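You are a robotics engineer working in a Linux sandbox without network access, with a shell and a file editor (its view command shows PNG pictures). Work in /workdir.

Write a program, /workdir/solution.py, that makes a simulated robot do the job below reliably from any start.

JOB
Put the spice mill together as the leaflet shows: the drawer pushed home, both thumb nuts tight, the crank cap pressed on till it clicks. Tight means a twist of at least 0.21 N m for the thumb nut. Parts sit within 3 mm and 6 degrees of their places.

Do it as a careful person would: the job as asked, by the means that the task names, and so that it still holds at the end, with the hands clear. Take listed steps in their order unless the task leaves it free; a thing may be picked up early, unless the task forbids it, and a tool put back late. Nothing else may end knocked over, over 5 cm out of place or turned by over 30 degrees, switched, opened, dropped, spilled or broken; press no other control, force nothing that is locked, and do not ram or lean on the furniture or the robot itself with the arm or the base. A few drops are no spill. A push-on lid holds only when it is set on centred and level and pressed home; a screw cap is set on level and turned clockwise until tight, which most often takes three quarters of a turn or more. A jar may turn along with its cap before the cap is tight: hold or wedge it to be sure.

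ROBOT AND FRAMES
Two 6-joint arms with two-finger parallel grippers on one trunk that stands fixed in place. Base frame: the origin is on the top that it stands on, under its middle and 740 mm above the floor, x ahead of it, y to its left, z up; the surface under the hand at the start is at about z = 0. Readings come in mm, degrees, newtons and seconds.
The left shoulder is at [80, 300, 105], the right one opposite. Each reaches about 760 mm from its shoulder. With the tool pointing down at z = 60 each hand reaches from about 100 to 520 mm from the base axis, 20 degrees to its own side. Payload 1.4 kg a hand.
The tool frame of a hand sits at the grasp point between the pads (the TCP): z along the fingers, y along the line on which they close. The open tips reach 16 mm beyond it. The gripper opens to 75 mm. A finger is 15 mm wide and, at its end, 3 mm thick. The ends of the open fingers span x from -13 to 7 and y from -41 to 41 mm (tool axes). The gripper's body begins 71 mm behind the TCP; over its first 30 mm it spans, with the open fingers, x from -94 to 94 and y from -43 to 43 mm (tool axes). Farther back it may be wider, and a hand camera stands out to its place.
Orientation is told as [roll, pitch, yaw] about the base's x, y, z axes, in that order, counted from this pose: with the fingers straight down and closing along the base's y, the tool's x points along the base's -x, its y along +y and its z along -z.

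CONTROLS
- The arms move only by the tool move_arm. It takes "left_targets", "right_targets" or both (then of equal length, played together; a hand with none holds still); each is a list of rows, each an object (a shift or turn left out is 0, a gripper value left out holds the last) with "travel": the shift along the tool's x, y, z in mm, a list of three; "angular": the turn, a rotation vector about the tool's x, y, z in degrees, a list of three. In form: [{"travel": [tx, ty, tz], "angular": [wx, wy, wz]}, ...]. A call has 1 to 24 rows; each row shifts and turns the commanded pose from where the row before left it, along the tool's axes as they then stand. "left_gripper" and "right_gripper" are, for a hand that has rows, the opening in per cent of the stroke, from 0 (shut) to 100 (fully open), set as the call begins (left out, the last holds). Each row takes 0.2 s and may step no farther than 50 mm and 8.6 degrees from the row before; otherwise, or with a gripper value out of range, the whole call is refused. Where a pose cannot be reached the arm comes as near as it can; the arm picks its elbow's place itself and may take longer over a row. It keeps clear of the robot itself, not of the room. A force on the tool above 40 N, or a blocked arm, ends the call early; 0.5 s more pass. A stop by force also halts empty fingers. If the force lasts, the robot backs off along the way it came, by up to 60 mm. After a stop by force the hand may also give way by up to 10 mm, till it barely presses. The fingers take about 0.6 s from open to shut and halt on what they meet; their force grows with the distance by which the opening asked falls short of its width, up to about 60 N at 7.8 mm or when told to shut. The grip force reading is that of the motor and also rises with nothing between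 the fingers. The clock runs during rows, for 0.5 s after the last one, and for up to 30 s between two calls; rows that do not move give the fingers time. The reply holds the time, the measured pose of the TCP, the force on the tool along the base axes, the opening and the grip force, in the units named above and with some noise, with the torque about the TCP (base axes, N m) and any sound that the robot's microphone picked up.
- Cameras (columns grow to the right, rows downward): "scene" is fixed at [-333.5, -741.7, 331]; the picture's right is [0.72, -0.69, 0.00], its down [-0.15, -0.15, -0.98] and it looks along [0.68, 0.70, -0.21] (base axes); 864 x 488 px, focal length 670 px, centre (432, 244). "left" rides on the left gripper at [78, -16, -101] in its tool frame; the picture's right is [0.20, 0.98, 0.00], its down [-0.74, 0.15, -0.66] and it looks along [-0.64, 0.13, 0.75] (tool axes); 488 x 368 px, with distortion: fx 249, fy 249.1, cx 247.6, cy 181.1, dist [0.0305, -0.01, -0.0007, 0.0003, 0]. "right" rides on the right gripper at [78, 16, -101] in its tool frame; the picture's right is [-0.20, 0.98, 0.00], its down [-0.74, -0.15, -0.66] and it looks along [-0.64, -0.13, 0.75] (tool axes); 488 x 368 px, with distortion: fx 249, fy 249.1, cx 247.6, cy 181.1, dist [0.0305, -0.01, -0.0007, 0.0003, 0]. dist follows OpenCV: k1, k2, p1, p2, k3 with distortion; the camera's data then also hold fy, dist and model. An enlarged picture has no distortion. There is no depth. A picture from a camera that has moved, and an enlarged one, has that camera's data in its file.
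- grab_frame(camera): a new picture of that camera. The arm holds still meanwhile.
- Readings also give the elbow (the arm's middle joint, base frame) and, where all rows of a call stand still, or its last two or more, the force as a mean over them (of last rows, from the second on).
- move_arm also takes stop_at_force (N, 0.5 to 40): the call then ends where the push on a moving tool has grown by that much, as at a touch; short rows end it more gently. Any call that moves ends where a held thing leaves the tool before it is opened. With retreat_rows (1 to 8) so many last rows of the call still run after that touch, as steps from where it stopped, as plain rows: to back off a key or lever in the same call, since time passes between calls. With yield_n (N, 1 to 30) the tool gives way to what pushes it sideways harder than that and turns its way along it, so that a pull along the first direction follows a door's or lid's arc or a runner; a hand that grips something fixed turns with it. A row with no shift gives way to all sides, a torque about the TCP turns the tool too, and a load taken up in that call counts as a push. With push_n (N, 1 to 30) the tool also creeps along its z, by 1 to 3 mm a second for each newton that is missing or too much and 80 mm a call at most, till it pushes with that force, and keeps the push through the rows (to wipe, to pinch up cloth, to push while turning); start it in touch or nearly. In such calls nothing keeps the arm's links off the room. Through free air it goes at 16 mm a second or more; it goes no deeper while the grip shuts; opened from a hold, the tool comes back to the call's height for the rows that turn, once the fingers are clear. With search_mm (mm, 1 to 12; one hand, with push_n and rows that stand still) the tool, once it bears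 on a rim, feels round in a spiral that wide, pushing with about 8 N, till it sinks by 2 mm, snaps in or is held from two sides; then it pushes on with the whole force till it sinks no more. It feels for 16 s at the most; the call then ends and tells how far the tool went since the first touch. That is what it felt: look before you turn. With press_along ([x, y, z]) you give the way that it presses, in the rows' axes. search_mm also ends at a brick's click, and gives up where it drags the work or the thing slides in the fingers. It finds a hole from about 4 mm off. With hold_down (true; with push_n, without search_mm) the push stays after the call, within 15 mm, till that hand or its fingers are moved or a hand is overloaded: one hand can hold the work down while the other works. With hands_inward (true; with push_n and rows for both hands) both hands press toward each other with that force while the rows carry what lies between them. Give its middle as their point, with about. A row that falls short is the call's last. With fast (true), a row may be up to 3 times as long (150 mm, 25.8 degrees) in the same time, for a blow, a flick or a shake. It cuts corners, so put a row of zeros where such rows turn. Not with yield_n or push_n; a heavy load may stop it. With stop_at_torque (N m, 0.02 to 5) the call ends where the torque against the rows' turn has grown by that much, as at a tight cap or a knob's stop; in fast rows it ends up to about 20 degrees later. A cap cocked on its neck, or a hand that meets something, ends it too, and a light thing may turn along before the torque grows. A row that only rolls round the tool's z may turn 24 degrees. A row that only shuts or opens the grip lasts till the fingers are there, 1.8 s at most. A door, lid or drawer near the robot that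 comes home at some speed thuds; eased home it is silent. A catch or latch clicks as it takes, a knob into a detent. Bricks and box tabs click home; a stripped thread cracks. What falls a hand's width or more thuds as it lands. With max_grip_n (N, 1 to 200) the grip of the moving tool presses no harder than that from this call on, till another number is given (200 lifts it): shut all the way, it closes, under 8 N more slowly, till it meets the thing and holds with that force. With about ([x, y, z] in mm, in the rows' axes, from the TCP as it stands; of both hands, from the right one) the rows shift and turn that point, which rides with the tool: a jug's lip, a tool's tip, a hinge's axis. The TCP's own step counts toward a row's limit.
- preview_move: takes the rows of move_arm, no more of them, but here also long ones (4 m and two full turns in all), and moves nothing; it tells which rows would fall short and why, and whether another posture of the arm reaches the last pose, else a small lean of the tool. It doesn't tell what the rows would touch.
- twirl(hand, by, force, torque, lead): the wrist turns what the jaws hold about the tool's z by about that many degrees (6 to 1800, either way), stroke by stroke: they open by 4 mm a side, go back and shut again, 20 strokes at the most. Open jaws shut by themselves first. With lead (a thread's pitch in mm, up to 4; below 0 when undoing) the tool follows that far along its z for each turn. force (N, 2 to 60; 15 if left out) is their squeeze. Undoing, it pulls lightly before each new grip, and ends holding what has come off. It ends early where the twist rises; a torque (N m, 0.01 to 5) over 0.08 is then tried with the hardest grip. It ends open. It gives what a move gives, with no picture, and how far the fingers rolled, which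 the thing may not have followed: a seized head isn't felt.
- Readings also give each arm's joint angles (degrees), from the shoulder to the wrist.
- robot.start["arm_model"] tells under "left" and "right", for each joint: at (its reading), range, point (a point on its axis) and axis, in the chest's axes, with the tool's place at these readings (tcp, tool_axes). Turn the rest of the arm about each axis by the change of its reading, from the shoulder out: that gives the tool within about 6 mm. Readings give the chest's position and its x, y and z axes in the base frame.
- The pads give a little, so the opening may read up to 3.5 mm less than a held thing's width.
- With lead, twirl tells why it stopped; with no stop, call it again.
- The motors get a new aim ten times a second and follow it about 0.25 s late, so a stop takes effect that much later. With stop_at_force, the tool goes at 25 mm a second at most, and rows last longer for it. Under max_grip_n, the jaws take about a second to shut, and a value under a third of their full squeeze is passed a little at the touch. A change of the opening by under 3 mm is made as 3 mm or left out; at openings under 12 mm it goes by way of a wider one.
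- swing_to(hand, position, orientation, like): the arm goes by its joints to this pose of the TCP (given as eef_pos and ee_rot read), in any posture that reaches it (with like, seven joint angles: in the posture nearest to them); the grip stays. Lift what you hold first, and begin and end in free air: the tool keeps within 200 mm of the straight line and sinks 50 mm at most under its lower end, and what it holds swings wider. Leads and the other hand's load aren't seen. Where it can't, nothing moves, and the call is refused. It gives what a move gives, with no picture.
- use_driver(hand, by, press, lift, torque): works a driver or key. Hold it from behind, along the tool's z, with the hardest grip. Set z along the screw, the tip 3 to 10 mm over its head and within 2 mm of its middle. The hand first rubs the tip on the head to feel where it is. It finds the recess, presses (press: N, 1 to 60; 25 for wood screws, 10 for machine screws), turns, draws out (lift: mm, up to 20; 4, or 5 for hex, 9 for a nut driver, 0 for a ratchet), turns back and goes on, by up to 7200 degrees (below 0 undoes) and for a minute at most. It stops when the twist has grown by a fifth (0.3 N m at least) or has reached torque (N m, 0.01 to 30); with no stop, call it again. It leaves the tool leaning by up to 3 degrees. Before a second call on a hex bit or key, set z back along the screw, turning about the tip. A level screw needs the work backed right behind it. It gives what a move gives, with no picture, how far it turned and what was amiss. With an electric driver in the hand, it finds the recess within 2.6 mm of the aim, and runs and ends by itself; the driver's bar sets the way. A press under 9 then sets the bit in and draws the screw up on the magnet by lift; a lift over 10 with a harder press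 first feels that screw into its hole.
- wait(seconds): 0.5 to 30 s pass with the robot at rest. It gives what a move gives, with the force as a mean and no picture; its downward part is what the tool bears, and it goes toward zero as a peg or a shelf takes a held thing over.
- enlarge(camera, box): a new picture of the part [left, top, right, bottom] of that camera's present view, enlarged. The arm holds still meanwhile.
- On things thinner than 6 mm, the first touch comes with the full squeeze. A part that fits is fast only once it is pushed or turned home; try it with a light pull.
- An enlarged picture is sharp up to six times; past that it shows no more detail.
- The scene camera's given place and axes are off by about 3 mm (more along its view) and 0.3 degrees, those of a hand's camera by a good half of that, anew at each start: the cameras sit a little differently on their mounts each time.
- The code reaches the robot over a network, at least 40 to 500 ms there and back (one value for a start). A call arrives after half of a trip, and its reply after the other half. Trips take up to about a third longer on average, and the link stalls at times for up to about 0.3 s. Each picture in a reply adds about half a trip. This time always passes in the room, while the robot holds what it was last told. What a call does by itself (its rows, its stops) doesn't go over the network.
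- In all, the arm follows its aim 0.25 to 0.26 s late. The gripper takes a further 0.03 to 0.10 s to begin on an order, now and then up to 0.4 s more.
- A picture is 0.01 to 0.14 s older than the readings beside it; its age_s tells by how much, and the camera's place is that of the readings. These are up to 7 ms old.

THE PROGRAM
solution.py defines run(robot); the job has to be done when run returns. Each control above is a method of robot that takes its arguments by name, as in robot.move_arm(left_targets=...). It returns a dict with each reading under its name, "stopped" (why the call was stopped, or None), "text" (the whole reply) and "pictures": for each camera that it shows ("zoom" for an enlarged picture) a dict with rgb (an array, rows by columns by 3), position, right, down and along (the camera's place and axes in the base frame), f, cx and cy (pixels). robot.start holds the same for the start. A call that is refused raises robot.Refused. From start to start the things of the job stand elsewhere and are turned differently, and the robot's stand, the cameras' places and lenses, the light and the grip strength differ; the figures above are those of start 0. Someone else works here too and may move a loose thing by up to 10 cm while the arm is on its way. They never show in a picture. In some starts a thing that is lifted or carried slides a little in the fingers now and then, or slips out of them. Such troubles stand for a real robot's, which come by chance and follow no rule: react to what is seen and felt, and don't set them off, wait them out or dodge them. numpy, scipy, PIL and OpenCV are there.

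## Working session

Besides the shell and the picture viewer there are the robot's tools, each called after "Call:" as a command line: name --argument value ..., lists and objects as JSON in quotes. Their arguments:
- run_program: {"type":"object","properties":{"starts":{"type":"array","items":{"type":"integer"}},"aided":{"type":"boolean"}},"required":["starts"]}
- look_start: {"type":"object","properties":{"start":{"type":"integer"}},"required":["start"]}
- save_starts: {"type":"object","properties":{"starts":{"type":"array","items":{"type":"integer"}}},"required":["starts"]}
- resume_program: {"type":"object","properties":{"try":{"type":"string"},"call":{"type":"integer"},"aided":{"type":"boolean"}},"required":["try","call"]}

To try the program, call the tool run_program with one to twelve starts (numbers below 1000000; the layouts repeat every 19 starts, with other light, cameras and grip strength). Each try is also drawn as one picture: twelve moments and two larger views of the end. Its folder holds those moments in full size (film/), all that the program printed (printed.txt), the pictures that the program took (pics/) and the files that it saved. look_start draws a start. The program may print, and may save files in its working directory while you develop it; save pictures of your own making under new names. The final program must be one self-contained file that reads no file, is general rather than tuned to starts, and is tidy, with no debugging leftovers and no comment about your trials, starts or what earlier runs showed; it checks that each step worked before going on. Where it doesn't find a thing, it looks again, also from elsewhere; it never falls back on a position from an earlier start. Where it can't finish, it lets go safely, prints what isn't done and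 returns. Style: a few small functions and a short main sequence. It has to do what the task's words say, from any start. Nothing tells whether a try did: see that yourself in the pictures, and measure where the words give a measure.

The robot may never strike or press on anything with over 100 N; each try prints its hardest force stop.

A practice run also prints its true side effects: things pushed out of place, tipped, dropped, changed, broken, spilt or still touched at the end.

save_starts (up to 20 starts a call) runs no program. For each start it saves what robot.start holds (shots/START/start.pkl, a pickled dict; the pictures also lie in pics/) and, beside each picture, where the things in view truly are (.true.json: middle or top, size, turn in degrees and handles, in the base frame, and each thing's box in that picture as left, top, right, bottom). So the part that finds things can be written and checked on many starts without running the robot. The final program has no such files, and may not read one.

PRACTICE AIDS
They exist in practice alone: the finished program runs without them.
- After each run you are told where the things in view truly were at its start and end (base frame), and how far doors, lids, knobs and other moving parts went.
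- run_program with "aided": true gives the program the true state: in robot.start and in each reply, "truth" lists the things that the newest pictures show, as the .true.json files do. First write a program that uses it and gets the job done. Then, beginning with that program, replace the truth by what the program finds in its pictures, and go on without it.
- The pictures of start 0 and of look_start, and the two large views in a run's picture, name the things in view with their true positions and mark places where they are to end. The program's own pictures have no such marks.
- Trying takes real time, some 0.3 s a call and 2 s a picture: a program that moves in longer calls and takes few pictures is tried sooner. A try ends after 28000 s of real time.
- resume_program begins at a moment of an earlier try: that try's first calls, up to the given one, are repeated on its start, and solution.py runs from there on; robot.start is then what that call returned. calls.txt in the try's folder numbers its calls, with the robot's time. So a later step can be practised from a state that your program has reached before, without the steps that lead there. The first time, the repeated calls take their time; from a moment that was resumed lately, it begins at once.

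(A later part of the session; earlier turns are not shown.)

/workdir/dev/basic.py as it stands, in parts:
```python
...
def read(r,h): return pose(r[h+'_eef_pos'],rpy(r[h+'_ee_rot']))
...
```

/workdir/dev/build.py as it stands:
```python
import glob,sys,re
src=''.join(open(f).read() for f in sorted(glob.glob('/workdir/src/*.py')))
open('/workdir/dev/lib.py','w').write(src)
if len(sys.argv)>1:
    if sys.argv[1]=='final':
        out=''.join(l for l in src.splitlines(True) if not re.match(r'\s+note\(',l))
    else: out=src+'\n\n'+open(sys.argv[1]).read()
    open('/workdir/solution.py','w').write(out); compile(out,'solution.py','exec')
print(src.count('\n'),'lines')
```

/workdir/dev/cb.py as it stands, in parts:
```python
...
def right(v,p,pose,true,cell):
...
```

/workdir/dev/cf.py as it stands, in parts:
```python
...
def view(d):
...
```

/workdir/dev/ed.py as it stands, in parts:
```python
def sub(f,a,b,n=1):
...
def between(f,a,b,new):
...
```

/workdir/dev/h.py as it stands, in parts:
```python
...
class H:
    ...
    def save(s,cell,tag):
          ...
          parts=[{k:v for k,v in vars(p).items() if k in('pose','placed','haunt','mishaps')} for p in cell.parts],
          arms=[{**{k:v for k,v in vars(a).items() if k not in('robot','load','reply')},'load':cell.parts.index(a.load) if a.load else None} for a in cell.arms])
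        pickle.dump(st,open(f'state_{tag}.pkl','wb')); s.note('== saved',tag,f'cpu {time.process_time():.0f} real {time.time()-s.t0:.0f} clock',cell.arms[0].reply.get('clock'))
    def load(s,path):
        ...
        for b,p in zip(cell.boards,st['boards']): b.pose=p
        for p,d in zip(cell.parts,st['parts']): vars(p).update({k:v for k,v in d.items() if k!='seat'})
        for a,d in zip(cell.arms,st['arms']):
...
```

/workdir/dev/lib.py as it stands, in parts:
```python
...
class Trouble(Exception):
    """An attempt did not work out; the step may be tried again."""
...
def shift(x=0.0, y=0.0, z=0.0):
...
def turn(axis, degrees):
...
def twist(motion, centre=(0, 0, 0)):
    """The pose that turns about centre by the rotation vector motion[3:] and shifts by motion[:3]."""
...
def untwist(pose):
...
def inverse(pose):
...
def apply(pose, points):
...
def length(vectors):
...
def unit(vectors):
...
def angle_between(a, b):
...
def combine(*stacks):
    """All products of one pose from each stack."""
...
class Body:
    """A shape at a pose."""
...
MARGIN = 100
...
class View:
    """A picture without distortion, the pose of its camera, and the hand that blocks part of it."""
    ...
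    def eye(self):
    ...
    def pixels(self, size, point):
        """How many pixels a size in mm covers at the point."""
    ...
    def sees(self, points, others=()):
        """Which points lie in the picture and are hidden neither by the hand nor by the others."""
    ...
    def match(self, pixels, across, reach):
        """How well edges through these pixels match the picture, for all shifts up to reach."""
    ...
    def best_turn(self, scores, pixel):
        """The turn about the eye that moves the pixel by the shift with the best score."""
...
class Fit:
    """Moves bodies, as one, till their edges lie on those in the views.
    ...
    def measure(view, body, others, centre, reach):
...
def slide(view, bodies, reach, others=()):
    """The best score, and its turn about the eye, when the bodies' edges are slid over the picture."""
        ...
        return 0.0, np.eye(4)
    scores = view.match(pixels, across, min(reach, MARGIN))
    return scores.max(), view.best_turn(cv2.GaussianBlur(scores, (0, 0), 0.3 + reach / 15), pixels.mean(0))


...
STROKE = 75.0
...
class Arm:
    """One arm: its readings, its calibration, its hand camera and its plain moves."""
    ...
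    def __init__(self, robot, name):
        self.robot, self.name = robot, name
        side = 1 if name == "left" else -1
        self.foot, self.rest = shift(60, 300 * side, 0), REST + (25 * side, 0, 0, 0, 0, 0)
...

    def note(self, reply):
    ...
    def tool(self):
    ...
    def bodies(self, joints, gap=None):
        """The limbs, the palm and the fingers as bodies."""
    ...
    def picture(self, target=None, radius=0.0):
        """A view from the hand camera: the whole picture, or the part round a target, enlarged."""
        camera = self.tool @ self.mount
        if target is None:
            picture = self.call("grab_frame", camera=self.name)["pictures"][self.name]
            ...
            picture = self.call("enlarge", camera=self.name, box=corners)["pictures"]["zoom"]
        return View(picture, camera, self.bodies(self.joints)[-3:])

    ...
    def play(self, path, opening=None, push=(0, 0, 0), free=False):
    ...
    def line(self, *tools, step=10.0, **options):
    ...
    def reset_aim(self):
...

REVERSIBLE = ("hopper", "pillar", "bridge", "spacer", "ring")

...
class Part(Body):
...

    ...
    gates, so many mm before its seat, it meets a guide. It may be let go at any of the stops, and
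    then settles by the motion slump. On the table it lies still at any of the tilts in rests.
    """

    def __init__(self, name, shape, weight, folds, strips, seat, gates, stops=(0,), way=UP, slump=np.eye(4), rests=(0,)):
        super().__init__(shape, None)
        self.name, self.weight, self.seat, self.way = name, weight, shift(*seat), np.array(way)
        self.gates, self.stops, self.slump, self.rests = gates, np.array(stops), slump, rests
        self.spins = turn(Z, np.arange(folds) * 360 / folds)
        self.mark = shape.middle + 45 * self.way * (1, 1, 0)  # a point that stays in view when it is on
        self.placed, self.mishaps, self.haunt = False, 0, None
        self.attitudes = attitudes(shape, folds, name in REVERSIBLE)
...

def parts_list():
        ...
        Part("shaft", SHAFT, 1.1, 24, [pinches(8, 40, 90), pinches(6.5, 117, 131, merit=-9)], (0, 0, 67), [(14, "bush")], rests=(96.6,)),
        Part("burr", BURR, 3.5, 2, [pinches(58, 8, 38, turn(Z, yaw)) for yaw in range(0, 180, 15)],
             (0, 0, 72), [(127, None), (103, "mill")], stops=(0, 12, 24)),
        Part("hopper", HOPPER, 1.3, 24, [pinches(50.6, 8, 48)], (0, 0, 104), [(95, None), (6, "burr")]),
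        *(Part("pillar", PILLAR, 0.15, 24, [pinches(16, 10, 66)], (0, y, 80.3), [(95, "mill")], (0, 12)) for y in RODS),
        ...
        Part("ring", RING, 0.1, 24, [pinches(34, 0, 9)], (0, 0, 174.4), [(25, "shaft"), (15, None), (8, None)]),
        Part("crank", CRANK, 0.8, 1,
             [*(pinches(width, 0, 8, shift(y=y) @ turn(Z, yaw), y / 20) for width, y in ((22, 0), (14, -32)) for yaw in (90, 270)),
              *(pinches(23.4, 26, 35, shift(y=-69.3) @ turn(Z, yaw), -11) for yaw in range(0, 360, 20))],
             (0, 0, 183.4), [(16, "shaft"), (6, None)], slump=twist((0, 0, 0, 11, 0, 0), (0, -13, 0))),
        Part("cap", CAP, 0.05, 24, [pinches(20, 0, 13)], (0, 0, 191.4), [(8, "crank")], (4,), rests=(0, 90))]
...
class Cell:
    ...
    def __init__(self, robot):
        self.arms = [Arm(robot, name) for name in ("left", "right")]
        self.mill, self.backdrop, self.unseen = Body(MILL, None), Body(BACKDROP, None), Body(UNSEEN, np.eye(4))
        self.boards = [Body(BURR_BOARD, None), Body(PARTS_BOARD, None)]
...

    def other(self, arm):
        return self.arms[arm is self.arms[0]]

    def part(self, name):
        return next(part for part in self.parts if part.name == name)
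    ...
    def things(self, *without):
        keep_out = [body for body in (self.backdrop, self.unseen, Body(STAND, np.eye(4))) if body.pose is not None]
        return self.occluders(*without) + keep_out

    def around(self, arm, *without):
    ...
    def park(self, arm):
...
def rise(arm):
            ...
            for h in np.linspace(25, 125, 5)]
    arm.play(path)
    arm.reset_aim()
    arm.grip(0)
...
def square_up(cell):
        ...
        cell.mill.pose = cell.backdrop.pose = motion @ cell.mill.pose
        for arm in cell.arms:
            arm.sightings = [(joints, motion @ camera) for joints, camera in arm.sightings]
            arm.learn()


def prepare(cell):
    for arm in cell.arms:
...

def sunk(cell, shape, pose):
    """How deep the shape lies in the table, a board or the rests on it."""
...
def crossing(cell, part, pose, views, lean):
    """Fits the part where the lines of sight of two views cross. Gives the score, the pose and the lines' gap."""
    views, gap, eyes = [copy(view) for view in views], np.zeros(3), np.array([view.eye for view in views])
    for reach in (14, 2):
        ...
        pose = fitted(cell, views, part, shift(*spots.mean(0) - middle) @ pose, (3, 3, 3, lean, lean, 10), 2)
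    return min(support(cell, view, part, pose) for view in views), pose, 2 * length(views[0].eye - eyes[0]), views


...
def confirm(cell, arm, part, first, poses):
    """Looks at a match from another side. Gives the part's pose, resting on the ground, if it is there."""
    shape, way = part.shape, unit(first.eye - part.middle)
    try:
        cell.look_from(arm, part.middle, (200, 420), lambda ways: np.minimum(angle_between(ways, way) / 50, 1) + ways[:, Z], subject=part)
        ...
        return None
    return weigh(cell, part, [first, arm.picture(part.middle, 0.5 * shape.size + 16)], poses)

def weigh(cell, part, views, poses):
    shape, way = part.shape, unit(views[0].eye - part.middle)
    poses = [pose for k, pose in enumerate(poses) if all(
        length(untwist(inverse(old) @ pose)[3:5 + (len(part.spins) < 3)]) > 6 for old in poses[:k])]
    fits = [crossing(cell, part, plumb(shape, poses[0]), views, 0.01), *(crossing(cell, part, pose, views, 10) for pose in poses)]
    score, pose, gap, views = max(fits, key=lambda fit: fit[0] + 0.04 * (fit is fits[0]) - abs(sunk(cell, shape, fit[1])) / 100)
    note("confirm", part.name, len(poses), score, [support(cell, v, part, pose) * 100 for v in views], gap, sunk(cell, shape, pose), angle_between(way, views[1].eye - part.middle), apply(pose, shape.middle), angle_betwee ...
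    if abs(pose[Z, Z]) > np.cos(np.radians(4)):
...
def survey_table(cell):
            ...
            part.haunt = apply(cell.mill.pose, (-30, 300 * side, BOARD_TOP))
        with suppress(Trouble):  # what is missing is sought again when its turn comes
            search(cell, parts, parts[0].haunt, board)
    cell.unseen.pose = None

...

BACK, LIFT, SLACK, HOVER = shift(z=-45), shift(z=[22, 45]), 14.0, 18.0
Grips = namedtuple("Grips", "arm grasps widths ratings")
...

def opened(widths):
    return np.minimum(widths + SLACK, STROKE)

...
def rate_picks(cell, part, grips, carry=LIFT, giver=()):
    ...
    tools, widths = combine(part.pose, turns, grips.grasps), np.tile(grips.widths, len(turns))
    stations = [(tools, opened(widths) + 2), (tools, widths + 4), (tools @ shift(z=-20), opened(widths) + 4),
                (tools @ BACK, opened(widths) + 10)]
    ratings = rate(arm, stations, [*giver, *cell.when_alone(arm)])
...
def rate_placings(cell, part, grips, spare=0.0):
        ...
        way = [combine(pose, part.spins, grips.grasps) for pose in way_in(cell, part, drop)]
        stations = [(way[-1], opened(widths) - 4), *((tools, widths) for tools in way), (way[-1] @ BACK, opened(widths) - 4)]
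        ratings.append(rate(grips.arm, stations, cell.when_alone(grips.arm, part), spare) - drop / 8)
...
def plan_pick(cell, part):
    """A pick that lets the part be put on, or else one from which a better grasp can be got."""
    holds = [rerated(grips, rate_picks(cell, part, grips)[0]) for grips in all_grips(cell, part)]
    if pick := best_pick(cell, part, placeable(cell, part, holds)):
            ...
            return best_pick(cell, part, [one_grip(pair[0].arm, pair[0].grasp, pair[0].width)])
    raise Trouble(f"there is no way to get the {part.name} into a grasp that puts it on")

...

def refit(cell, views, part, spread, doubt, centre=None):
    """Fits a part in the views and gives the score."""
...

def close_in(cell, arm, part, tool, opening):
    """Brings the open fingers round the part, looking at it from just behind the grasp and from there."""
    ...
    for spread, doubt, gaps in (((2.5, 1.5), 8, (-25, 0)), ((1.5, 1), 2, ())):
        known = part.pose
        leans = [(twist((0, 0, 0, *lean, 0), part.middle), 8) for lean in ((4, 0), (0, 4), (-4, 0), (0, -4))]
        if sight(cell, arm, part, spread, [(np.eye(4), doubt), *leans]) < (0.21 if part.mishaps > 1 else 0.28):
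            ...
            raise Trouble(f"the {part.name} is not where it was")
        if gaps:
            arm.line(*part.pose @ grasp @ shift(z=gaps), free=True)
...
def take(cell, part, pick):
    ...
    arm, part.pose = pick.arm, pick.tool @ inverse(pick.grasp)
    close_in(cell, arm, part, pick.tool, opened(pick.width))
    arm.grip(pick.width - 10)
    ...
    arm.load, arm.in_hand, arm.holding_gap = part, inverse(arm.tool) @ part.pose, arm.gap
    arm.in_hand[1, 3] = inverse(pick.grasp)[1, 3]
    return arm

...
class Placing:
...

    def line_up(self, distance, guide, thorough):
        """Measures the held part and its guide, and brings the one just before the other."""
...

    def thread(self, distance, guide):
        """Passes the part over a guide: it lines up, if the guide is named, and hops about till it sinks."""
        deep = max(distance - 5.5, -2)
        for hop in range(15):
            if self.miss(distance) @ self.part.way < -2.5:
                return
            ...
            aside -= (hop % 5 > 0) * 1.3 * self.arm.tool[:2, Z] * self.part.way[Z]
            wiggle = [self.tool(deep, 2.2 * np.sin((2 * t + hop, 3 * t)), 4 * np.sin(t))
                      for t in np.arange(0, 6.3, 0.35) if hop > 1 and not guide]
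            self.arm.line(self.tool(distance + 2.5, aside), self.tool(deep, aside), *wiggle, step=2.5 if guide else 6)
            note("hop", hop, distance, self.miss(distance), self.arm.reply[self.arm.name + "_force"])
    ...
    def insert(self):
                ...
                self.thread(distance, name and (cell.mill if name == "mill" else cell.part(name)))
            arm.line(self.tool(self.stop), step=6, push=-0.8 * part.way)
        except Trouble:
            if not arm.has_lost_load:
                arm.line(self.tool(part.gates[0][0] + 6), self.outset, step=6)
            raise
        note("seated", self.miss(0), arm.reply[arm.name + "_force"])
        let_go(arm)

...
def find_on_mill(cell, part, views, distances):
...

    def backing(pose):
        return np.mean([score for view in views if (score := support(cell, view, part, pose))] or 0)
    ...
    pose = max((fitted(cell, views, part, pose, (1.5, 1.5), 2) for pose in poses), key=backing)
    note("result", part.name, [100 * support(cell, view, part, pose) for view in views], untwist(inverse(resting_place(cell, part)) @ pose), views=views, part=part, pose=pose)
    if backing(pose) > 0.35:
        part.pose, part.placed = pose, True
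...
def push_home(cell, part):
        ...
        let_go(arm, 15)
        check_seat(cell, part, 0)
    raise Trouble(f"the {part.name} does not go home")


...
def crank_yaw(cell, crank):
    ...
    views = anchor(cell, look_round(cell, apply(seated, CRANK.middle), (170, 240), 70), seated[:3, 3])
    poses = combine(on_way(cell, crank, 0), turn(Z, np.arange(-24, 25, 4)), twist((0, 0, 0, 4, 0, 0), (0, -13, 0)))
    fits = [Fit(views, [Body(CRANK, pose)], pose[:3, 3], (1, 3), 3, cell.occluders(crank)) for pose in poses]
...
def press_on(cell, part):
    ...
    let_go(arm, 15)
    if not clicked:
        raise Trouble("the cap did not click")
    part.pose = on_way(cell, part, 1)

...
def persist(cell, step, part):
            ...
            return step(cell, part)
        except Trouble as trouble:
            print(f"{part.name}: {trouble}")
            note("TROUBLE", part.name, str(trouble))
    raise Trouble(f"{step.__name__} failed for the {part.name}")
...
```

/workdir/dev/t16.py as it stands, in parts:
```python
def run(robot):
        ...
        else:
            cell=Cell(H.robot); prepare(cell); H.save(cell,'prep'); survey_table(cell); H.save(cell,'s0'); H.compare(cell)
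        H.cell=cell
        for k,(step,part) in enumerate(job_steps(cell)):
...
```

```bash
cd /workdir; cat dev/ed.py; cat > /tmp/e1.py <<'EOF'
import sys; sys.path.insert(0,'/workdir/dev')
from ed import *
# slide prior
sub('30_vision','''    scores = view.match(pixels, across, min(reach, MARGIN))
    return scores.max(), view.best_turn(cv2.GaussianBlur(scores, (0, 0), 0.3 + reach / 15), pixels.mean(0))''',
'''    scores = view.match(pixels, across, min(reach, MARGIN))
    penalty = 0.07 * np.linspace(-1, 1, len(scores)) ** 2
    return scores.max(), view.best_turn(cv2.GaussianBlur(scores, (0, 0), 0.3 + reach / 15) - penalty - penalty[:, None], pixels.mean(0))''')
# partner
sub('40_arm','''        self.robot, self.name = robot, name
''','''        self.robot, self.name, self.partner = robot, name, None
''')
sub('40_arm','''        camera = self.tool @ self.mount
        if target is None:''','''        camera, blockers = self.tool @ self.mount, self.bodies(self.joints)[-3:]
        if target is None:''')
sub('40_arm','''        return View(picture, camera, self.bodies(self.joints)[-3:])''','''            blockers += self.partner.bodies(self.partner.joints)[-3:]
        return View(picture, camera, blockers)''')
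sub('50_cell','''        self.arms = [Arm(robot, name) for name in ("left", "right")]
''','''        left, right = self.arms = [Arm(robot, name) for name in ("left", "right")]
        left.partner, right.partner = right, left
''')
sub('50_cell','''    def other(self, arm):
        return self.arms[arm is self.arms[0]]

''','')
import re,glob
for f in glob.glob('/workdir/src/*.py'):
    s=open(f).read(); s2=re.sub(r'(?:self\.cell|self|cell)\.other\(((?:self\.)?arm)\)',r'\1.partner',s)
    if s2!=s: open(f,'w').write(s2)
sub('50_cell','''        other = arm.partner
        return self.things(arm.load, *without) + other.bodies(other.joints)''','''        return self.things(arm.load, *without) + arm.partner.bodies(arm.partner.joints)''')
sub('50_cell','''        other = arm.partner
        return self.things(*without) + other.bodies(other.rest)[:2]''','''        return self.things(*without) + arm.partner.bodies(arm.partner.rest)[:2]''')
sub('50_cell','''        return self.occluders(*without) + keep_out
''','''        maybe_on = [Body(part.shape, self.mill.pose @ part.seat) for part in self.parts if part.pose is None and part.mishaps]
        return self.occluders(*without) + keep_out + maybe_on
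''')
# parts
sub('45_parts','''REVERSIBLE = (''','''def droop(degrees):
    """How the crank hangs on its square by the weight of its knob."""
    return shift(y=-13) @ turn(X, degrees) @ shift(y=13)


REVERSIBLE = (''')
sub('45_parts','''then settles by the motion slump.''','''then settles by one of the slumps.''')
sub('45_parts','slump=np.eye(4), rests','slumps=shift([0]), rests')
sub('45_parts','self.gates, self.stops, self.slump, self.rests = gates, np.array(stops), slump, rests','self.gates, self.stops, self.slumps, self.rests = gates, np.array(stops), slumps, rests')
sub('45_parts','slump=twist((0, 0, 0, 11, 0, 0), (0, -13, 0)))','slumps=droop([11, 7, 3]))')
sub('45_parts','self.placed, self.mishaps, self.haunt = False, 0, None','self.placed, self.mishaps, self.whereabouts, self.slack = False, 0, None, SLACKS[0]')
sub('45_parts','REVERSIBLE = (','SLACKS = (14.0, 7.0, 3.0)\nREVERSIBLE = (')
sub('45_parts','BURR, 3.5','BURR, 3.1'); sub('45_parts','HOPPER, 1.3','HOPPER, 1.1'); sub('45_parts','CRANK, 0.8','CRANK, 0.6')
for f in glob.glob('/workdir/src/*.py'):
    s=open(f).read(); s2=s.replace('.haunt','.whereabouts')
    if s2!=s: open(f,'w').write(s2)
sub('85_finish','twist((0, 0, 0, 4, 0, 0), (0, -13, 0))','droop(4)')
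# slack
sub('70_plan','BACK, LIFT, SLACK, HOVER = shift(z=-45), shift(z=[22, 45]), 14.0, 18.0','BACK, LIFT, HOVER = shift(z=-45), shift(z=[22, 45]), 18.0')
sub('70_plan','''def opened(widths):
    return np.minimum(widths + SLACK, STROKE)''','''def opened(widths, slack):
    return np.minimum(widths + slack, STROKE)''')
sub('70_plan','''    stations = [(tools, opened(widths) + 2), (tools, widths + 4), (tools @ shift(z=-20), opened(widths) + 4),
                (tools @ BACK, opened(widths) + 10)]''','''    gaps = opened(widths, part.slack)
    stations = [(tools, gaps + 2), (tools, widths + 4), (tools @ shift(z=-20), gaps + 4), (tools @ BACK, gaps + 10)]''')
sub('70_plan','''(way[-1], opened(widths) - 4), *((tools, widths) for tools in way), (way[-1] @ BACK, opened(widths) - 4)]''','''(way[-1], opened(widths, 10)), *((tools, widths) for tools in way), (way[-1] @ BACK, opened(widths, 10))]''')
between('70_plan','''    holds = [rerated(grips, rate_picks''','''    raise Trouble(f"there is no way''','''    wishes = None
    for part.slack in SLACKS:
        holds = [rerated(grips, rate_picks(cell, part, grips)[0]) for grips in all_grips(cell, part)]
        if pick := best_pick(cell, part, placeable(cell, part, holds)):
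            return pick
        wishes = wishes or placeable(cell, part, all_grips(cell, part))
        for relays in (stopovers, handovers) if any(len(grips.grasps) for grips in holds) else ():
            if pair := best_relay(cell, part, relays, holds, wishes):
                return best_pick(cell, part, [one_grip(pair[0].arm, pair[0].grasp, pair[0].width)])
''')
sub('80_handle','opened(pick.width))','opened(pick.width, part.slack))')
sub('80_handle','''    arm.in_hand[1, 3] = inverse(pick.grasp)[1, 3]
''','''    arm.in_hand[1, 3], part.slack = inverse(pick.grasp)[1, 3], SLACKS[0]
''')
EOF
python3 /tmp/e1.py; grep -n "between" -A8 dev/ed.py | head; grep -n "slump\b" src/*.py; grep -n "other(" src/*.py dev/*.py | grep -v "lib.py\|dev/t[0-9]" | head -20
```

```text
def sub(f,a,b,n=1):
    f='/workdir/src/'+f if '/' not in f else f
    s=open(f).read(); assert s.count(a)>=1,(f,a); assert n!=1 or s.count(a)==1,(f,a,s.count(a)); open(f,'w').write(s.replace(a,b))
def between(f,a,b,new):
    "replaces from a up to (not including) b; b=None: to the end"
    f='/workdir/src/'+f if '/' not in f else f
    s=open(f).read(); assert s.count(a)==1,(f,a,s.count(a)); i=s.index(a); j=len(s) if b is None else s.index(b,i+1); open(f,'w').write(s[:i]+new+s[j:])
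4:def between(f,a,b,new):
5-    "replaces from a up to (not including) b; b=None: to the end"
6-    f='/workdir/src/'+f if '/' not in f else f
7-    s=open(f).read(); assert s.count(a)==1,(f,a,s.count(a)); i=s.index(a); j=len(s) if b is None else s.index(b,i+1); open(f,'w').write(s[:i]+new+s[j:])
src/45_parts.py:39:    then settles by the motion slump. On the table it lies still at any of the tilts in rests.
src/45_parts.py:42:    def __init__(self, name, shape, weight, folds, strips, seat, gates, stops=(0,), way=UP, slump=np.eye(4), rests=(0,)):
src/45_parts.py:45:        self.gates, self.stops, self.slump, self.rests = gates, np.array(stops), slump, rests
src/45_parts.py:76:             (0, 0, 183.4), [(16, "shaft"), (6, None)], slump=twist((0, 0, 0, 11, 0, 0), (0, -13, 0))),
src/82_place.py:77:            seated = guide.pose = on_way(cell, guide, 0) @ guide.slump
src/82_place.py:127:    return on_way(cell, part, part.stops[0] + distance) @ part.slump
src/82_place.py:131:    return (inverse(on_way(cell, part, 0) @ part.slump) @ part.pose)[:3, 3] @ part.way
src/50_cell.py:72:    def other(self, arm):
src/50_cell.py:90:        other = self.other(arm)
src/50_cell.py:95:        other = self.other(arm)
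src/50_cell.py:186:        self.park(self.other(arm))
src/60_calibrate.py:106:        cell.park(cell.other(arm))
src/80_handle.py:46:        cell.park(cell.other(arm))
src/80_handle.py:101:        cell.park(cell.other(arm))
src/82_place.py:60:        self.cell.look_from(self.cell.other(arm), target, (150, 240),
src/82_place.py:67:        views = [hand.picture(target, 62) for hand in (arm, cell.other(arm))]
src/82_place.py:70:            views.append(cell.other(arm).picture(target, 62))
src/82_place.py:105:        self.cell.park(self.cell.other(self.arm))Traceback (most recent call last):
  File "/tmp/e1.py", line 4, in <module>
    sub('30_vision','''    scores = view.match(pixels, across, min(reach, MARGIN))
    ~~~^^^^^^^^^^^^^^^^^^^^^^^^^^^^^^^^^^^^^^^^^^^^^^^^^^^^^^^^^^^^^^^^^^^^^^^^^^^
        return scores.max(), view.best_turn(cv2.GaussianBlur(scores, (0, 0), 0.3 + reach / 15), pixels.mean(0))''',
        ^^^^^^^^^^^^^^^^^^^^^^^^^^^^^^^^^^^^^^^^^^^^^^^^^^^^^^^^^^^^^^^^^^^^^^^^^^^^^^^^^^^^^^^^^^^^^^^^^^^^^^^^^^^
    '''    scores = view.match(pixels, across, min(reach, MARGIN))
    ^^^^^^^^^^^^^^^^^^^^^^^^^^^^^^^^^^^^^^^^^^^^^^^^^^^^^^^^^^^^^^
        penalty = 0.07 * np.linspace(-1, 1, len(scores)) ** 2
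        ^^^^^^^^^^^^^^^^^^^^^^^^^^^^^^^^^^^^^^^^^^^^^^^^^^^^^
        return scores.max(), view.best_turn(cv2.GaussianBlur(scores, (0, 0), 0.3 + reach / 15) - penalty - penalty[:, None], pixels.mean(0))''')
        ^^^^^^^^^^^^^^^^^^^^^^^^^^^^^^^^^^^^^^^^^^^^^^^^^^^^^^^^^^^^^^^^^^^^^^^^^^^^^^^^^^^^^^^^^^^^^^^^^^^^^^^^^^^^^^^^^^^^^^^^^^^^^^^^^^^^^^^^
  File "/workdir/dev/ed.py", line 3, in sub
    s=open(f).read(); assert s.count(a)>=1,(f,a); assert n!=1 or s.count(a)==1,(f,a,s.count(a)); open(f,'w').write(s.replace(a,b))
      ~~~~^^^
FileNotFoundError: [Errno 2] No such file or directory: '/workdir/src/30_vision'
```

```bash
cd /workdir; sed -i "s#f='/workdir/src/'+f if '/' not in f else f#f='/workdir/src/'+f.replace('.py','')+'.py' if '/' not in f else f#" dev/ed.py; python3 /tmp/e1.py; cat runs/04[678]*/notes.txt | grep -E "^[0-9]+ fit " | python3 -c "
import sys,re,collections
D=collections.defaultdict(list)
for l in sys.stdin:
    m=re.match(r'\d+ fit (\w+) ([\d.]+) \[(.*?)\]',l)
    s=m[3].split()
    D[m[1],len(s)>1].append(f\"{float(m[2])*100:.0f}/\"+','.join(f'{float(x):.0f}' for x in s))
for k,v in sorted(D.items()): print(k,' '.join(v))
"
```

```text
('bridge', False) 70/70 63/62 66/65 77/70 49/44 58/51 48/47
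('bridge', True) 55/32,65 47/33,62,36 52/42,49,60
('burr', False) 36/39 33/33 54/58 61/67 63/69 17/6 11/0 15/12 11/6 22/20 14/6 53/56 57/62 55/60 61/64 64/68 66/71 67/73 29/26 64/67 62/68 65/67
('burr', True) 49/59,35,47 53/50,59,63 38/24,37,52 35/49,57,17 24/51,18,16 30/50,28,15 48/47,52,48
('bush', False) 59/64 61/63 61/65 60/56 54/57 58/60 62/64 61/64 63/66 61/66 64/69 48/52 49/49 49/53 50/50 52/43 55/45 70/74 68/70
('bush', True) 31/12,40 63/67,66 57/72,29 62/68,60 48/56,33 64/68,67
('crank', False) 61/60 60/63 63/60 62/66
('crank', True) 49/62,32
('drawer', False) 56/56 54/53 67/68 65/67 68/70 63/66 64/66 61/63 69/69 23/20 18/22 25/29 25/30 31/18 34/34 38/41 27/19 29/17 36/34 20/18 27/22 29/30 25/17 27/12 25/27 25/0 27/27 23/17 23/21 14/16 21/22 20/16 28/26 17/0 11/0 16/0 7/0 14/0 12/0 16/12 5/0 26/31 26/30 26/12 33/35 28/24 26/21 31/27 23/17 23/17 21/11 20/18 24/21 23/18 14/7 28/30 21/16 56/58 55/54 68/70 67/68 71/71 70/67 47/43 52/55 57/60 58/60
('drawer', True) 48/44,47,63 13/12,13,8 53/61,64,51 45/57,54,34
('hopper', False) 65/68 66/70 69/71 66/70 64/72 69/72 69/73 67/73
('hopper', True) 44/63,28,30 59/78,50,42
('nut', False) 60/63 67/68 71/70 65/70 66/71 71/74 64/69 64/67
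('nut', True) 43/53,25 41/51,20
('pillar', False) 64/70 56/58 63/68 55/57 46/44 46/36 47/49 60/58 66/67 73/69 73/76 67/71 69/75 69/74 71/75
('pillar', True) 44/59,22 72/76,59 66/72,60
('ring', False) 64/66 69/70 72/70 63/64
('ring', True) 52/71,28
('shaft', False) 57/62 57/57 55/52 51/54 54/60 50/45 51/56 54/58 57/61 57/60 60/53 55/53 48/50 51/57
('shaft', True) 47/55,39 45/50,50 48/56,46 35/26,34 47/49,52 41/45,49 44/43,50
('spacer', False) 59/63 62/60 53/56 61/60
('spacer', True) 38/60,16
```

```bash
cd /workdir; cat > /tmp/e2.py <<'EOF'
import sys; sys.path.insert(0,'/workdir/dev')
from ed import *
between('80_handle','def refit(','def close_in(','''def locate(cell, views, part, spread, tries):
    """Fits the part in the views. Gives its pose and how well they back that.

    Each try is a motion of the part and how far from there it is sought; later ones count only if clearly better.
    """
    fits, others = [], cell.occluders(part)
    for motion, reach in tries:
        start = Body(part.shape, motion @ part.pose)
        slid = slide(views[0], [start], views[0].pixels(reach, start.middle), others)[1]
        pose = fitted(cell, views, part, shift(*apply(slid, start.middle) - start.middle) @ start.pose, spread, 2 * len(views) - 0.5)
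        fits.append((pose, backing(cell, views, part, pose) - 0.07 * bool(fits)))
        if fits[-1][1] > 0.47:
            break
    pose, score = max(fits, key=lambda fit: fit[1])
    note("fit", part.name, len(fits), [100 * support(cell, v, part, pose) for v in views], untwist(shift(*-part.middle) @ pose @ inverse(part.pose) @ shift(*part.middle)), views=views, part=part, pose=pose, others=others)
    return pose, score


def sight(cell, arm, part, spread, tries):
    return locate(cell, [arm.picture(part.middle, 0.5 * part.shape.size + tries[0][1] + 7)], part, spread, tries)


def slips(arm, step):
    """Tries for a part that may have swung between the pads by some of these steps."""
    pads = apply(arm.tool, (0, 0, 8))
    return [(twist((0, 0, 0, *k * step * arm.tool[:3, Y]), pads), 10) for k in (0, -1, 1, -2, 2, -3, 3)]


def check_hold(cell, arm):
    """Measures how the part lies in the hand, also if it has slid between the pads. Tells whether it is seen."""
    pose, score = sight(cell, arm, arm.load, (1.5, 3), [(np.eye(4), 4), *slips(arm, 12)])
    if score > 0.3:
        arm.load.pose, arm.in_hand = pose, inverse(arm.tool) @ pose
    return score > 0.3


''')
between('80_handle','        known = part.pose\n','        if gaps:','''        leans = [(twist((0, 0, 0, *lean, 0), part.middle), 8) for lean in ((5, 0), (0, 5), (-5, 0), (0, -5))]
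        pose, score = sight(cell, arm, part, spread, [(np.eye(4), doubt), *leans])
        if score < (0.22 if part.mishaps > 1 else 0.3):
            raise Trouble(f"the {part.name} is not where it was")
        part.pose = pose
''')
sub('65_survey','def sunk(','''def backing(cell, views, part, pose):
    """The mean support in those views that show the part."""
    return np.mean([score for view in views if (score := support(cell, view, part, pose))] or 0)


def sunk(''')
between('82_place','    def line_up(','    def thread(','''    def measure(self, distance, guide, thorough):
        """Finds out, from both hands, how the part lies in the hand and where its guide stands."""
        cell, arm, part, target = self.cell, self.arm, self.part, self.nose(distance)
        radius = max(62, 0.65 * part.shape.size)
        views = [hand.picture(target, radius) for hand in (arm, arm.partner)]
        if thorough or not views[0].sees(target + 3 * (np.eye(3) - 0.3), cell.occluders(guide, cell.mill)).any():
            self.watch(target, views[1].eye)
            views.append(arm.partner.picture(target, radius))
        in_view = inverse(views[0].pose) @ part.pose
        part.pose = anchor(cell, views, target)[0].pose @ in_view
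        pose, score = locate(cell, views, part, (2, 2), [(np.eye(4), 2), *slips(arm, 6)[1:]])
        if score < 0.2:
            raise Trouble(f"the {part.name} is not seen in the hand")
        part.pose, arm.in_hand, self.offset = pose, inverse(arm.tool) @ pose, np.eye(4)
        if guide is not cell.mill:
            seated = on_way(cell, guide, 0) @ guide.slumps[0]
            fit = Fit(views, [Body(guide.shape, seated)], seated[:3, 3], (0.7, 1.5), 3, cell.occluders(guide))
            note("guide", guide.name, fit.score, untwist(inverse(seated) @ fit.motion @ seated))
            guide.pose, self.offset = fit.motion @ seated, shift(*(apply(fit.motion, target) - target)[:2])
        note("miss", self.miss(distance), self.offset[:2, 3], untwist(inverse(on_way(cell, part, 0) @ self.spin) @ part.pose)[3:])

    def line_up(self, distance, guide, thorough):
        """Brings the part just before its guide; after a large correction it measures again."""
        for _ in range(3):
            planned = self.tool(distance + 6)
            self.arm.line(planned)
            self.measure(distance, guide, thorough)
            if length(untwist(inverse(planned) @ self.tool(distance + 6))[3:]) < 4:
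                break
        for _ in range(4):
            self.arm.line(self.tool(distance + 2.5), free=True)
            if length(np.cross(self.miss(distance), self.part.way)) < 0.8:
                break
        note("lined", self.miss(distance))

''')
sub('82_place','''        deep = max(distance - 5.5, -2)
        for hop in range(15):
''','''        for hop in range(15):
''')
sub('82_place','''            wiggle = [''','''            deep, yaw = max(distance - 6 - min(hop, 2), -2), (0, 0, 1, -1, 0)[hop % 5] * (len(self.part.spins) < 3)
            wiggle = [''')
sub('82_place','self.tool(distance + 2.5, aside), self.tool(deep, aside), *wiggle','self.tool(distance + 2.5, aside, yaw), self.tool(deep, aside, yaw), *wiggle')
sub('82_place','''            arm.line(self.tool(self.stop), step=6, push=-0.8 * part.way)
''','''            arm.line(self.tool(self.stop), step=6, push=-0.8 * part.way)
            note("seated", self.miss(0), arm.reply[arm.name + "_force"])
            if length(np.cross(self.miss(0), part.way)) > 9:
                raise Trouble(f"the {part.name} has gone astray")
''')
sub('82_place','''        note("seated", self.miss(0), arm.reply[arm.name + "_force"])
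        let_go(arm)''','''        let_go(arm)''')
sub('82_place','part.stops[0] + distance) @ part.slump','part.stops[0] + distance) @ part.slumps[0]')
sub('82_place','on_way(cell, part, 0) @ part.slump) @','on_way(cell, part, 0) @ part.slumps[0]) @')
between('82_place','    def backing(pose):','    note("result"','''    poses = sorted(combine(on_way(cell, part, part.stops[0] + distances), part.slumps), key=likeness)[-3:]
    pose = max((fitted(cell, views, part, pose, (1.5, 1.5), 2) for pose in poses), key=lambda pose: backing(cell, views, part, pose))
''')
sub('82_place','if backing(pose) > 0.35','if backing(cell, views, part, pose) > 0.35')
# weigh / crossing tidy
sub('65_survey','''2 * length(views[0].eye - eyes[0]), views
''','''2 * length(views[0].eye - eyes[0])
''')
sub('65_survey','''    shape, way = part.shape, unit(views[0].eye - part.middle)
    poses = [pose for k''','''    """The pose, resting on the ground, that two views bear out best; None if they do not agree on one."""
    shape = part.shape
    poses = [pose for k''')
sub('65_survey','score, pose, gap, views = max(','score, pose, gap = max(')
sub('65_survey','''score, [support(cell, v, part, pose) * 100 for v in views], gap, sunk(cell, shape, pose), angle_between(way, views[1].eye - part.middle), apply''','''score, gap, sunk(cell, shape, pose), apply''')
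sub('65_survey','''    shape, way = part.shape, unit(first.eye - part.middle)
    try''','''    way = unit(first.eye - part.middle)
    try''')
sub('65_survey','0.5 * shape.size + 16)], poses)','0.5 * part.shape.size + 16)], poses)')
sub('65_survey','views, gap, eyes = [copy(view) for view in views], np.zeros(3), np.array([view.eye for view in views])','first_eye, views = views[0].eye, [copy(view) for view in views]')
sub('65_survey','views[0].eye - eyes[0])','views[0].eye - first_eye)')
EOF
python3 /tmp/e2.py; python3 dev/build.py dev/t16.py; python3 -m pyflakes dev/lib.py 2>/dev/null | grep -v "'note'" ; grep -n "refit\|\.other(" src/*.py dev/h.py dev/why.py dev/feas.py dev/dbg.py dev/truth.py; grep -n "haunt" dev/h.py
```

```text
1961 lines
23:          parts=[{k:v for k,v in vars(p).items() if k in('pose','placed','haunt','mishaps')} for p in cell.parts],
```

```bash
cd /workdir; cat > /tmp/e3.py <<'EOF'
import sys; sys.path.insert(0,'/workdir/dev')
from ed import *
sub('/workdir/dev/h.py',"k in('pose','placed','haunt','mishaps')","k in('pose','placed','whereabouts','mishaps')")
sub('/workdir/dev/h.py',"not in('robot','load','reply')","not in('robot','load','reply','partner')")
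sub('/workdir/dev/h.py',"vars(p).update({k:v for","vars(p).update({k.replace('haunt','whereabouts'):v for")
sub('60_calibrate','''    arm.play(path)
    arm.reset_aim()''','''    with suppress(Trouble):
        arm.play(path)
    arm.reset_aim()''')
between('60_calibrate','def prepare(cell):',None,'''def prepare(cell, tries=3):
    """Finds the mill body and calibrates both arms on it."""
    for arm in cell.arms:
        arm.errors, arm.sightings, arm.mount = np.zeros(18), [], arm.given_mount
    try:
        cell.mill.pose = cell.backdrop.pose = find_mill(cell)
        for arm in cell.arms:
            cell.park(arm.partner)
            calibrate(cell, arm)
    except Trouble:
        if tries == 1:
            raise
        return prepare(cell, tries - 1)
    square_up(cell)
''')
sub('90_main','''    try:
        prepare(cell)''','''    try:
        for arm in cell.arms:
            rise(arm)
        prepare(cell)''')
sub('/workdir/dev/t16.py','cell=Cell(H.robot); prepare','cell=Cell(H.robot); [rise(a) for a in cell.arms]; prepare')
sub('90_main','''        except Trouble as trouble:
            print(f"{part.name}''','''        except (Trouble, ValueError) as trouble:
            print(f"{part.name}''')
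sub('90_main','''            note("TROUBLE", part.name, str(trouble))''','''            note("TROUBLE", part.name, str(trouble), "" if isinstance(trouble, Trouble) else __import__("traceback").format_exc())''')
sub('85_finish','''    if not clicked:
        raise Trouble("the cap did not click")
    part.pose = on_way(cell, part, 1)''','''    check_seat(cell, part, 0)
    if not clicked and distance_to_go(cell, part) > 2:
        raise Trouble("the cap did not click")''')
EOF
python3 /tmp/e3.py; echo '{}' > dev/opts.json; python3 dev/build.py dev/t16.py; sed -n 1,60p dev/dbg.py
```

```text
1970 lines
import numpy as np, cv2, pickle, time
from view import *
np.set_printoptions(precision=2,suppress=True,linewidth=170)
def overlay(L,view,bodies,scale=1,others=(),col=(255,0,255),im=None):
    if im is None:
        im=bright(view.rgb); im=cv2.resize(im,None,fx=scale,fy=scale,interpolation=cv2.INTER_CUBIC)
    for b in bodies:
        i=view.edges(b.shape,b.pose,[o for o in list(bodies)+list(others) if o is not b])
        if len(i):
            for u in (view.project(L.apply(b.pose,b.shape.points[i]))+.5)*scale-.5: 
                x,y=int(round(u[0])),int(round(u[1]))
                if 0<=x<im.shape[1] and 0<=y<im.shape[0]: im[y,x]=col
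    return im
def up(view,im):
    return np.ascontiguousarray(im[::-1,::-1]) if view.pose[2,1]>0 else im
def label(im,t):
    im=np.ascontiguousarray(im); cv2.putText(im,t,(3,im.shape[0]-6),0,.45,(255,255,0),1); return im
MILLXY={s:((337.5 if s<2 else 387.5),y) for s,y in enumerate([10,110,110,-40,10,110,10,10,-190,-190,-190,60,60,-90,-40,110,110,10,110])}
def startno():
    import os
    return int(os.getcwd().split('start')[-1].split('_')[0])
class Spy:
    "forwards calls, keeps the newest truth"
    def __init__(s,robot): s.r=robot; s.start=robot.start; s.Refused=robot.Refused; s.truth=[]; s.calls=0; s.texts=open('texts.txt','w'); s.take(robot.start)
    def take(s,rep):
        new=[t for t in rep.get('truth',[]) if 'size' in t]
        for t in new:
            same=[o for o in s.truth if o['name']==t['name']]
            two=t['name'] in('thumb nut','black pillar')
            if same and (not two or len(same)==2 or min(np.linalg.norm(np.subtract(o['centre'],t['centre'])) for o in same)<5):
                s.truth.remove(min(same,key=lambda o:np.linalg.norm(np.subtract(o['centre'],t['centre']))))
            s.truth.append(t)
    def __getattr__(s,n):
        f=getattr(s.r,n)
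        def g(**k):
            r=f(**k); s.calls+=1; s.take(r); s.texts.write(f'{s.calls} {n} '+str({a:b for a,b in k.items() if 'targets' not in a})+' '+r['text'].replace('\n',' | ')+'\n'); s.texts.flush(); return r
        return g
def to_mine(L,cell):
    x,y=MILLXY[startno()%19]
    return cell.mill.pose@L.inverse(L.shift(x,y))
```

Call:
run_program --starts '[22,29]' --aided true

```text
start 22: the program ran to its end; ended at 1644 s after 570 calls; force stops 0; side effects: none; picture: runs/049_start22/film.png
truly, at the start (base frame, mm): spice drawer middle [311.0, 249.0, 35.0], turned -173.0 degrees; brass bush middle [244.0, 164.0, 21.0], turned 32.0 degrees; burr shaft middle [504.0, 207.0, 78.0], turned 145.0 degrees; ring burr middle [454.0, 339.0, 31.0], turned 116.0 degrees; copper hopper middle [358.0, 142.0, 36.0], turned 109.0 degrees; black pillar middle [465.0, -374.0, 48.0], turned -90.0 degrees; black pillar middle [465.0, -434.0, 48.0], turned -90.0 degrees; bridge bar middle [265.0, -325.0, 24.0], turned -90.0 degrees; white spacer middle [365.0, -446.0, 19.0], turned 159.0 degrees; red grind ring middle [216.0, -303.0, 15.0], turned -52.0 degrees; mill crank middle [400.0, -314.0, 41.0], turned -90.0 degrees; thumb nut middle [479.0, -247.0, 19.0], turned 161.0 degrees; thumb nut middle [447.0, -298.0, 19.0], turned -18.0 degrees; red crank cap middle [308.0, -456.0, 21.0], turned 112.0 degrees; cream burr board middle [368.0, 251.0, 14.0], turned -87.0 degrees; cream parts board middle [365.0, -355.0, 13.0], turned -90.0 degrees
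truly, at the end (base frame, mm): spice drawer middle [360.0, -40.0, 35.0], turned -90.0 degrees; burr shaft middle [386.0, -40.0, 133.0], turned 135.0 degrees; ring burr middle [386.0, -40.0, 91.0], turned 90.0 degrees; copper hopper middle [386.0, -40.0, 128.0], turned 74.0 degrees; black pillar middle [387.0, 9.0, 116.0], turned -83.0 degrees; black pillar middle [387.0, -88.0, 116.0], turned -10.0 degrees; bridge bar middle [387.0, -40.0, 156.0], turned -91.0 degrees; white spacer middle [365.0, -446.0, 19.0], turned 159.0 degrees; red grind ring middle [216.0, -303.0, 15.0], turned -52.0 degrees; mill crank middle [400.0, -314.0, 41.0], turned -90.0 degrees; thumb nut middle [387.0, -88.0, 168.0], turned 155.0 degrees; thumb nut middle [387.0, 8.0, 167.0], turned 18.0 degrees; red crank cap middle [308.0, -456.0, 21.0], turned 112.0 degrees; cream parts board middle [365.0, -355.0, 13.0], turned -90.0 degrees; cream burr board middle [368.0, 251.0, 14.0], turned -87.0 degrees
calls 105 cpu 99 real 325 board [0 0] | board [0 1] | drawer [-1  0  0] | bush [-1  1  0] | shaft [-1  1  0] | burr [0 0 0] | hopper [0 0 0] | pillar [0 1 0] | pillar [1 1 0] | bridge [0 1 0] | nut [-1  0  0] | nut [-1  1  0] | spacer [0 2 0] | ring [ 0  1 -1] | crank [0 0 0] | cap [0 1 0]
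drawer: the left arm finds no clear way
drawer: the left arm finds no clear way
drawer: the left arm finds no clear way
nut: the right arm stopped: stopped in row 7 (right hand): the held thing left the tool; the commanded pose is now the measured one
nut: the left arm finds no place to look from
nut: the left arm finds no place to look from
nut: the left arm finds no place to look from
nut: the left arm finds no place to look from
nut: the left arm finds no place to look from
nut: the left arm finds no place to look from
Traceback (most recent call last):
  File "solution.py", line 1985, in run
    persist(cell,step,part); H.note('TRUE',H.errors(cell,[part])); H.save(cell,f's{k+1}')
    ~~~~~~~^^^^^^^^^^^^^^^^
  File "solution.py", line 1921, in persist
    raise Trouble(f"{step.__name__} failed for the {part.name}")
<run_path>.Trouble: tighten failed for the nut
drawer [ 0  0 -1] t0 y0 | bush [0 0 0] t0 | shaft [0 0 0] t0 | burr [0 0 0] t0 y180 | hopper [0 0 0] t0 | pillar [  0 -96   0] t0 | pillar [0 0 0] t0 | bridge [0 0 0] t0 y-1 | nut [0 0 0] t0 | nut [ 0 96  0] t0 mill [370.0, -40.0] -90.0
calls 570 real 2171

start 29: the program ran to its end; ended at 2005 s after 863 calls; force stops 0; side effects: none; picture: runs/049_start29/film.png
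truly, at the start (base frame, mm): spice drawer middle [250.0, 108.0, 35.0], turned 16.0 degrees; brass bush middle [291.0, 11.0, 21.0], turned 8.0 degrees; ring burr middle [443.0, 162.0, 31.0], turned -7.0 degrees; copper hopper middle [423.0, 26.0, 36.0], turned 115.0 degrees; black pillar middle [473.0, -527.0, 48.0], turned -91.0 degrees; black pillar middle [472.0, -587.0, 48.0], turned -91.0 degrees; bridge bar middle [274.0, -473.0, 24.0], turned -91.0 degrees; white spacer middle [382.0, -387.0, 19.0], turned 1.0 degrees; red grind ring middle [182.0, -580.0, 5.0], turned 169.0 degrees; mill crank middle [409.0, -466.0, 41.0], turned -91.0 degrees; thumb nut middle [335.0, -402.0, 19.0], turned -120.0 degrees; thumb nut middle [382.0, -589.0, 19.0], turned -24.0 degrees; red crank cap middle [451.0, -468.0, 21.0], turned 13.0 degrees; cream burr board middle [373.0, 110.0, 14.0], turned -90.0 degrees; cream parts board middle [374.0, -505.0, 13.0], turned -91.0 degrees; checked tea towel middle [662.0, 207.0, 19.0], its own corners [[662.0, 78.0, 2.0], [709.0, 163.0, 1.0], [575.0, 317.0, 10.0], [642.0, 244.0, 37.0]], 21% lying open
truly, at the end (base frame, mm): spice drawer middle [360.0, -191.0, 35.0], turned -90.0 degrees; brass bush middle [387.0, -189.0, 73.0], turned -37.0 degrees; burr shaft middle [386.0, -190.0, 133.0], turned -2.0 degrees; ring burr middle [387.0, -190.0, 91.0], turned -90.0 degrees; copper hopper middle [387.0, -189.0, 128.0], turned 74.0 degrees; black pillar middle [386.0, -142.0, 116.0], turned -96.0 degrees; black pillar middle [386.0, -238.0, 116.0], turned 13.0 degrees; bridge bar middle [386.0, -189.0, 156.0], turned 90.0 degrees; white spacer middle [386.0, -190.0, 167.0], turned 28.0 degrees; red grind ring middle [386.0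, -190.0, 179.0], turned -108.0 degrees; mill crank middle [385.0, -227.0, 202.0], turned -91.0 degrees; thumb nut middle [387.0, -238.0, 167.0], turned -69.0 degrees; thumb nut middle [387.0, -142.0, 167.0], turned 11.0 degrees; red crank cap middle [386.0, -190.0, 201.0], turned 115.0 degrees; cream parts board middle [374.0, -505.0, 13.0], turned -91.0 degrees; mill body middle [370.0, -190.0, 87.0], turned -90.0 degrees
calls 108 cpu 89 real 312 board [-4  0] | board [ 0 -2] | drawer [-1  0  0] | bush [-1  0  0] | shaft [-2  0  0] | burr [-3  1  0] | hopper [-2  0  0] | pillar [2 0 0] | pillar [2 0 0] | bridge [ 1 -2  0] | nut [ 2 -1  0] | nut [0 0 0] | spacer [ 0 -1  0] | ring [ 1 -3  0] | crank [ 1 -1  0] | cap [2 0 0]
bush: the right arm stopped: stopped in row 3 (right hand): the held thing left the tool; the commanded pose is now the measured one
nut: the left arm stopped: stopped in row 5 (left hand): the held thing left the tool; the commanded pose is now the measured one
ring: the ring is not between the fingers
drawer [ 0 -1 -1] t0 y0 | bush [0 1 0] t0 | shaft [0 0 0] t1 | burr [0 0 0] t0 y0 | hopper [0 1 0] t0 | pillar [  0 -96   0] t0 | pillar [0 0 0] t0 | bridge [0 1 0] t0 y180 | nut [0 0 0] t0 | nut [ 0 96  0] t0 | spacer [0 0 0] t1 | ring [0 0 0] t4 | crank [-2 -2 -2] t4 y-1 | cap [0 0 1] t1 mill [370.0, -190.0] -90.0
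calls 863 real 2637
```

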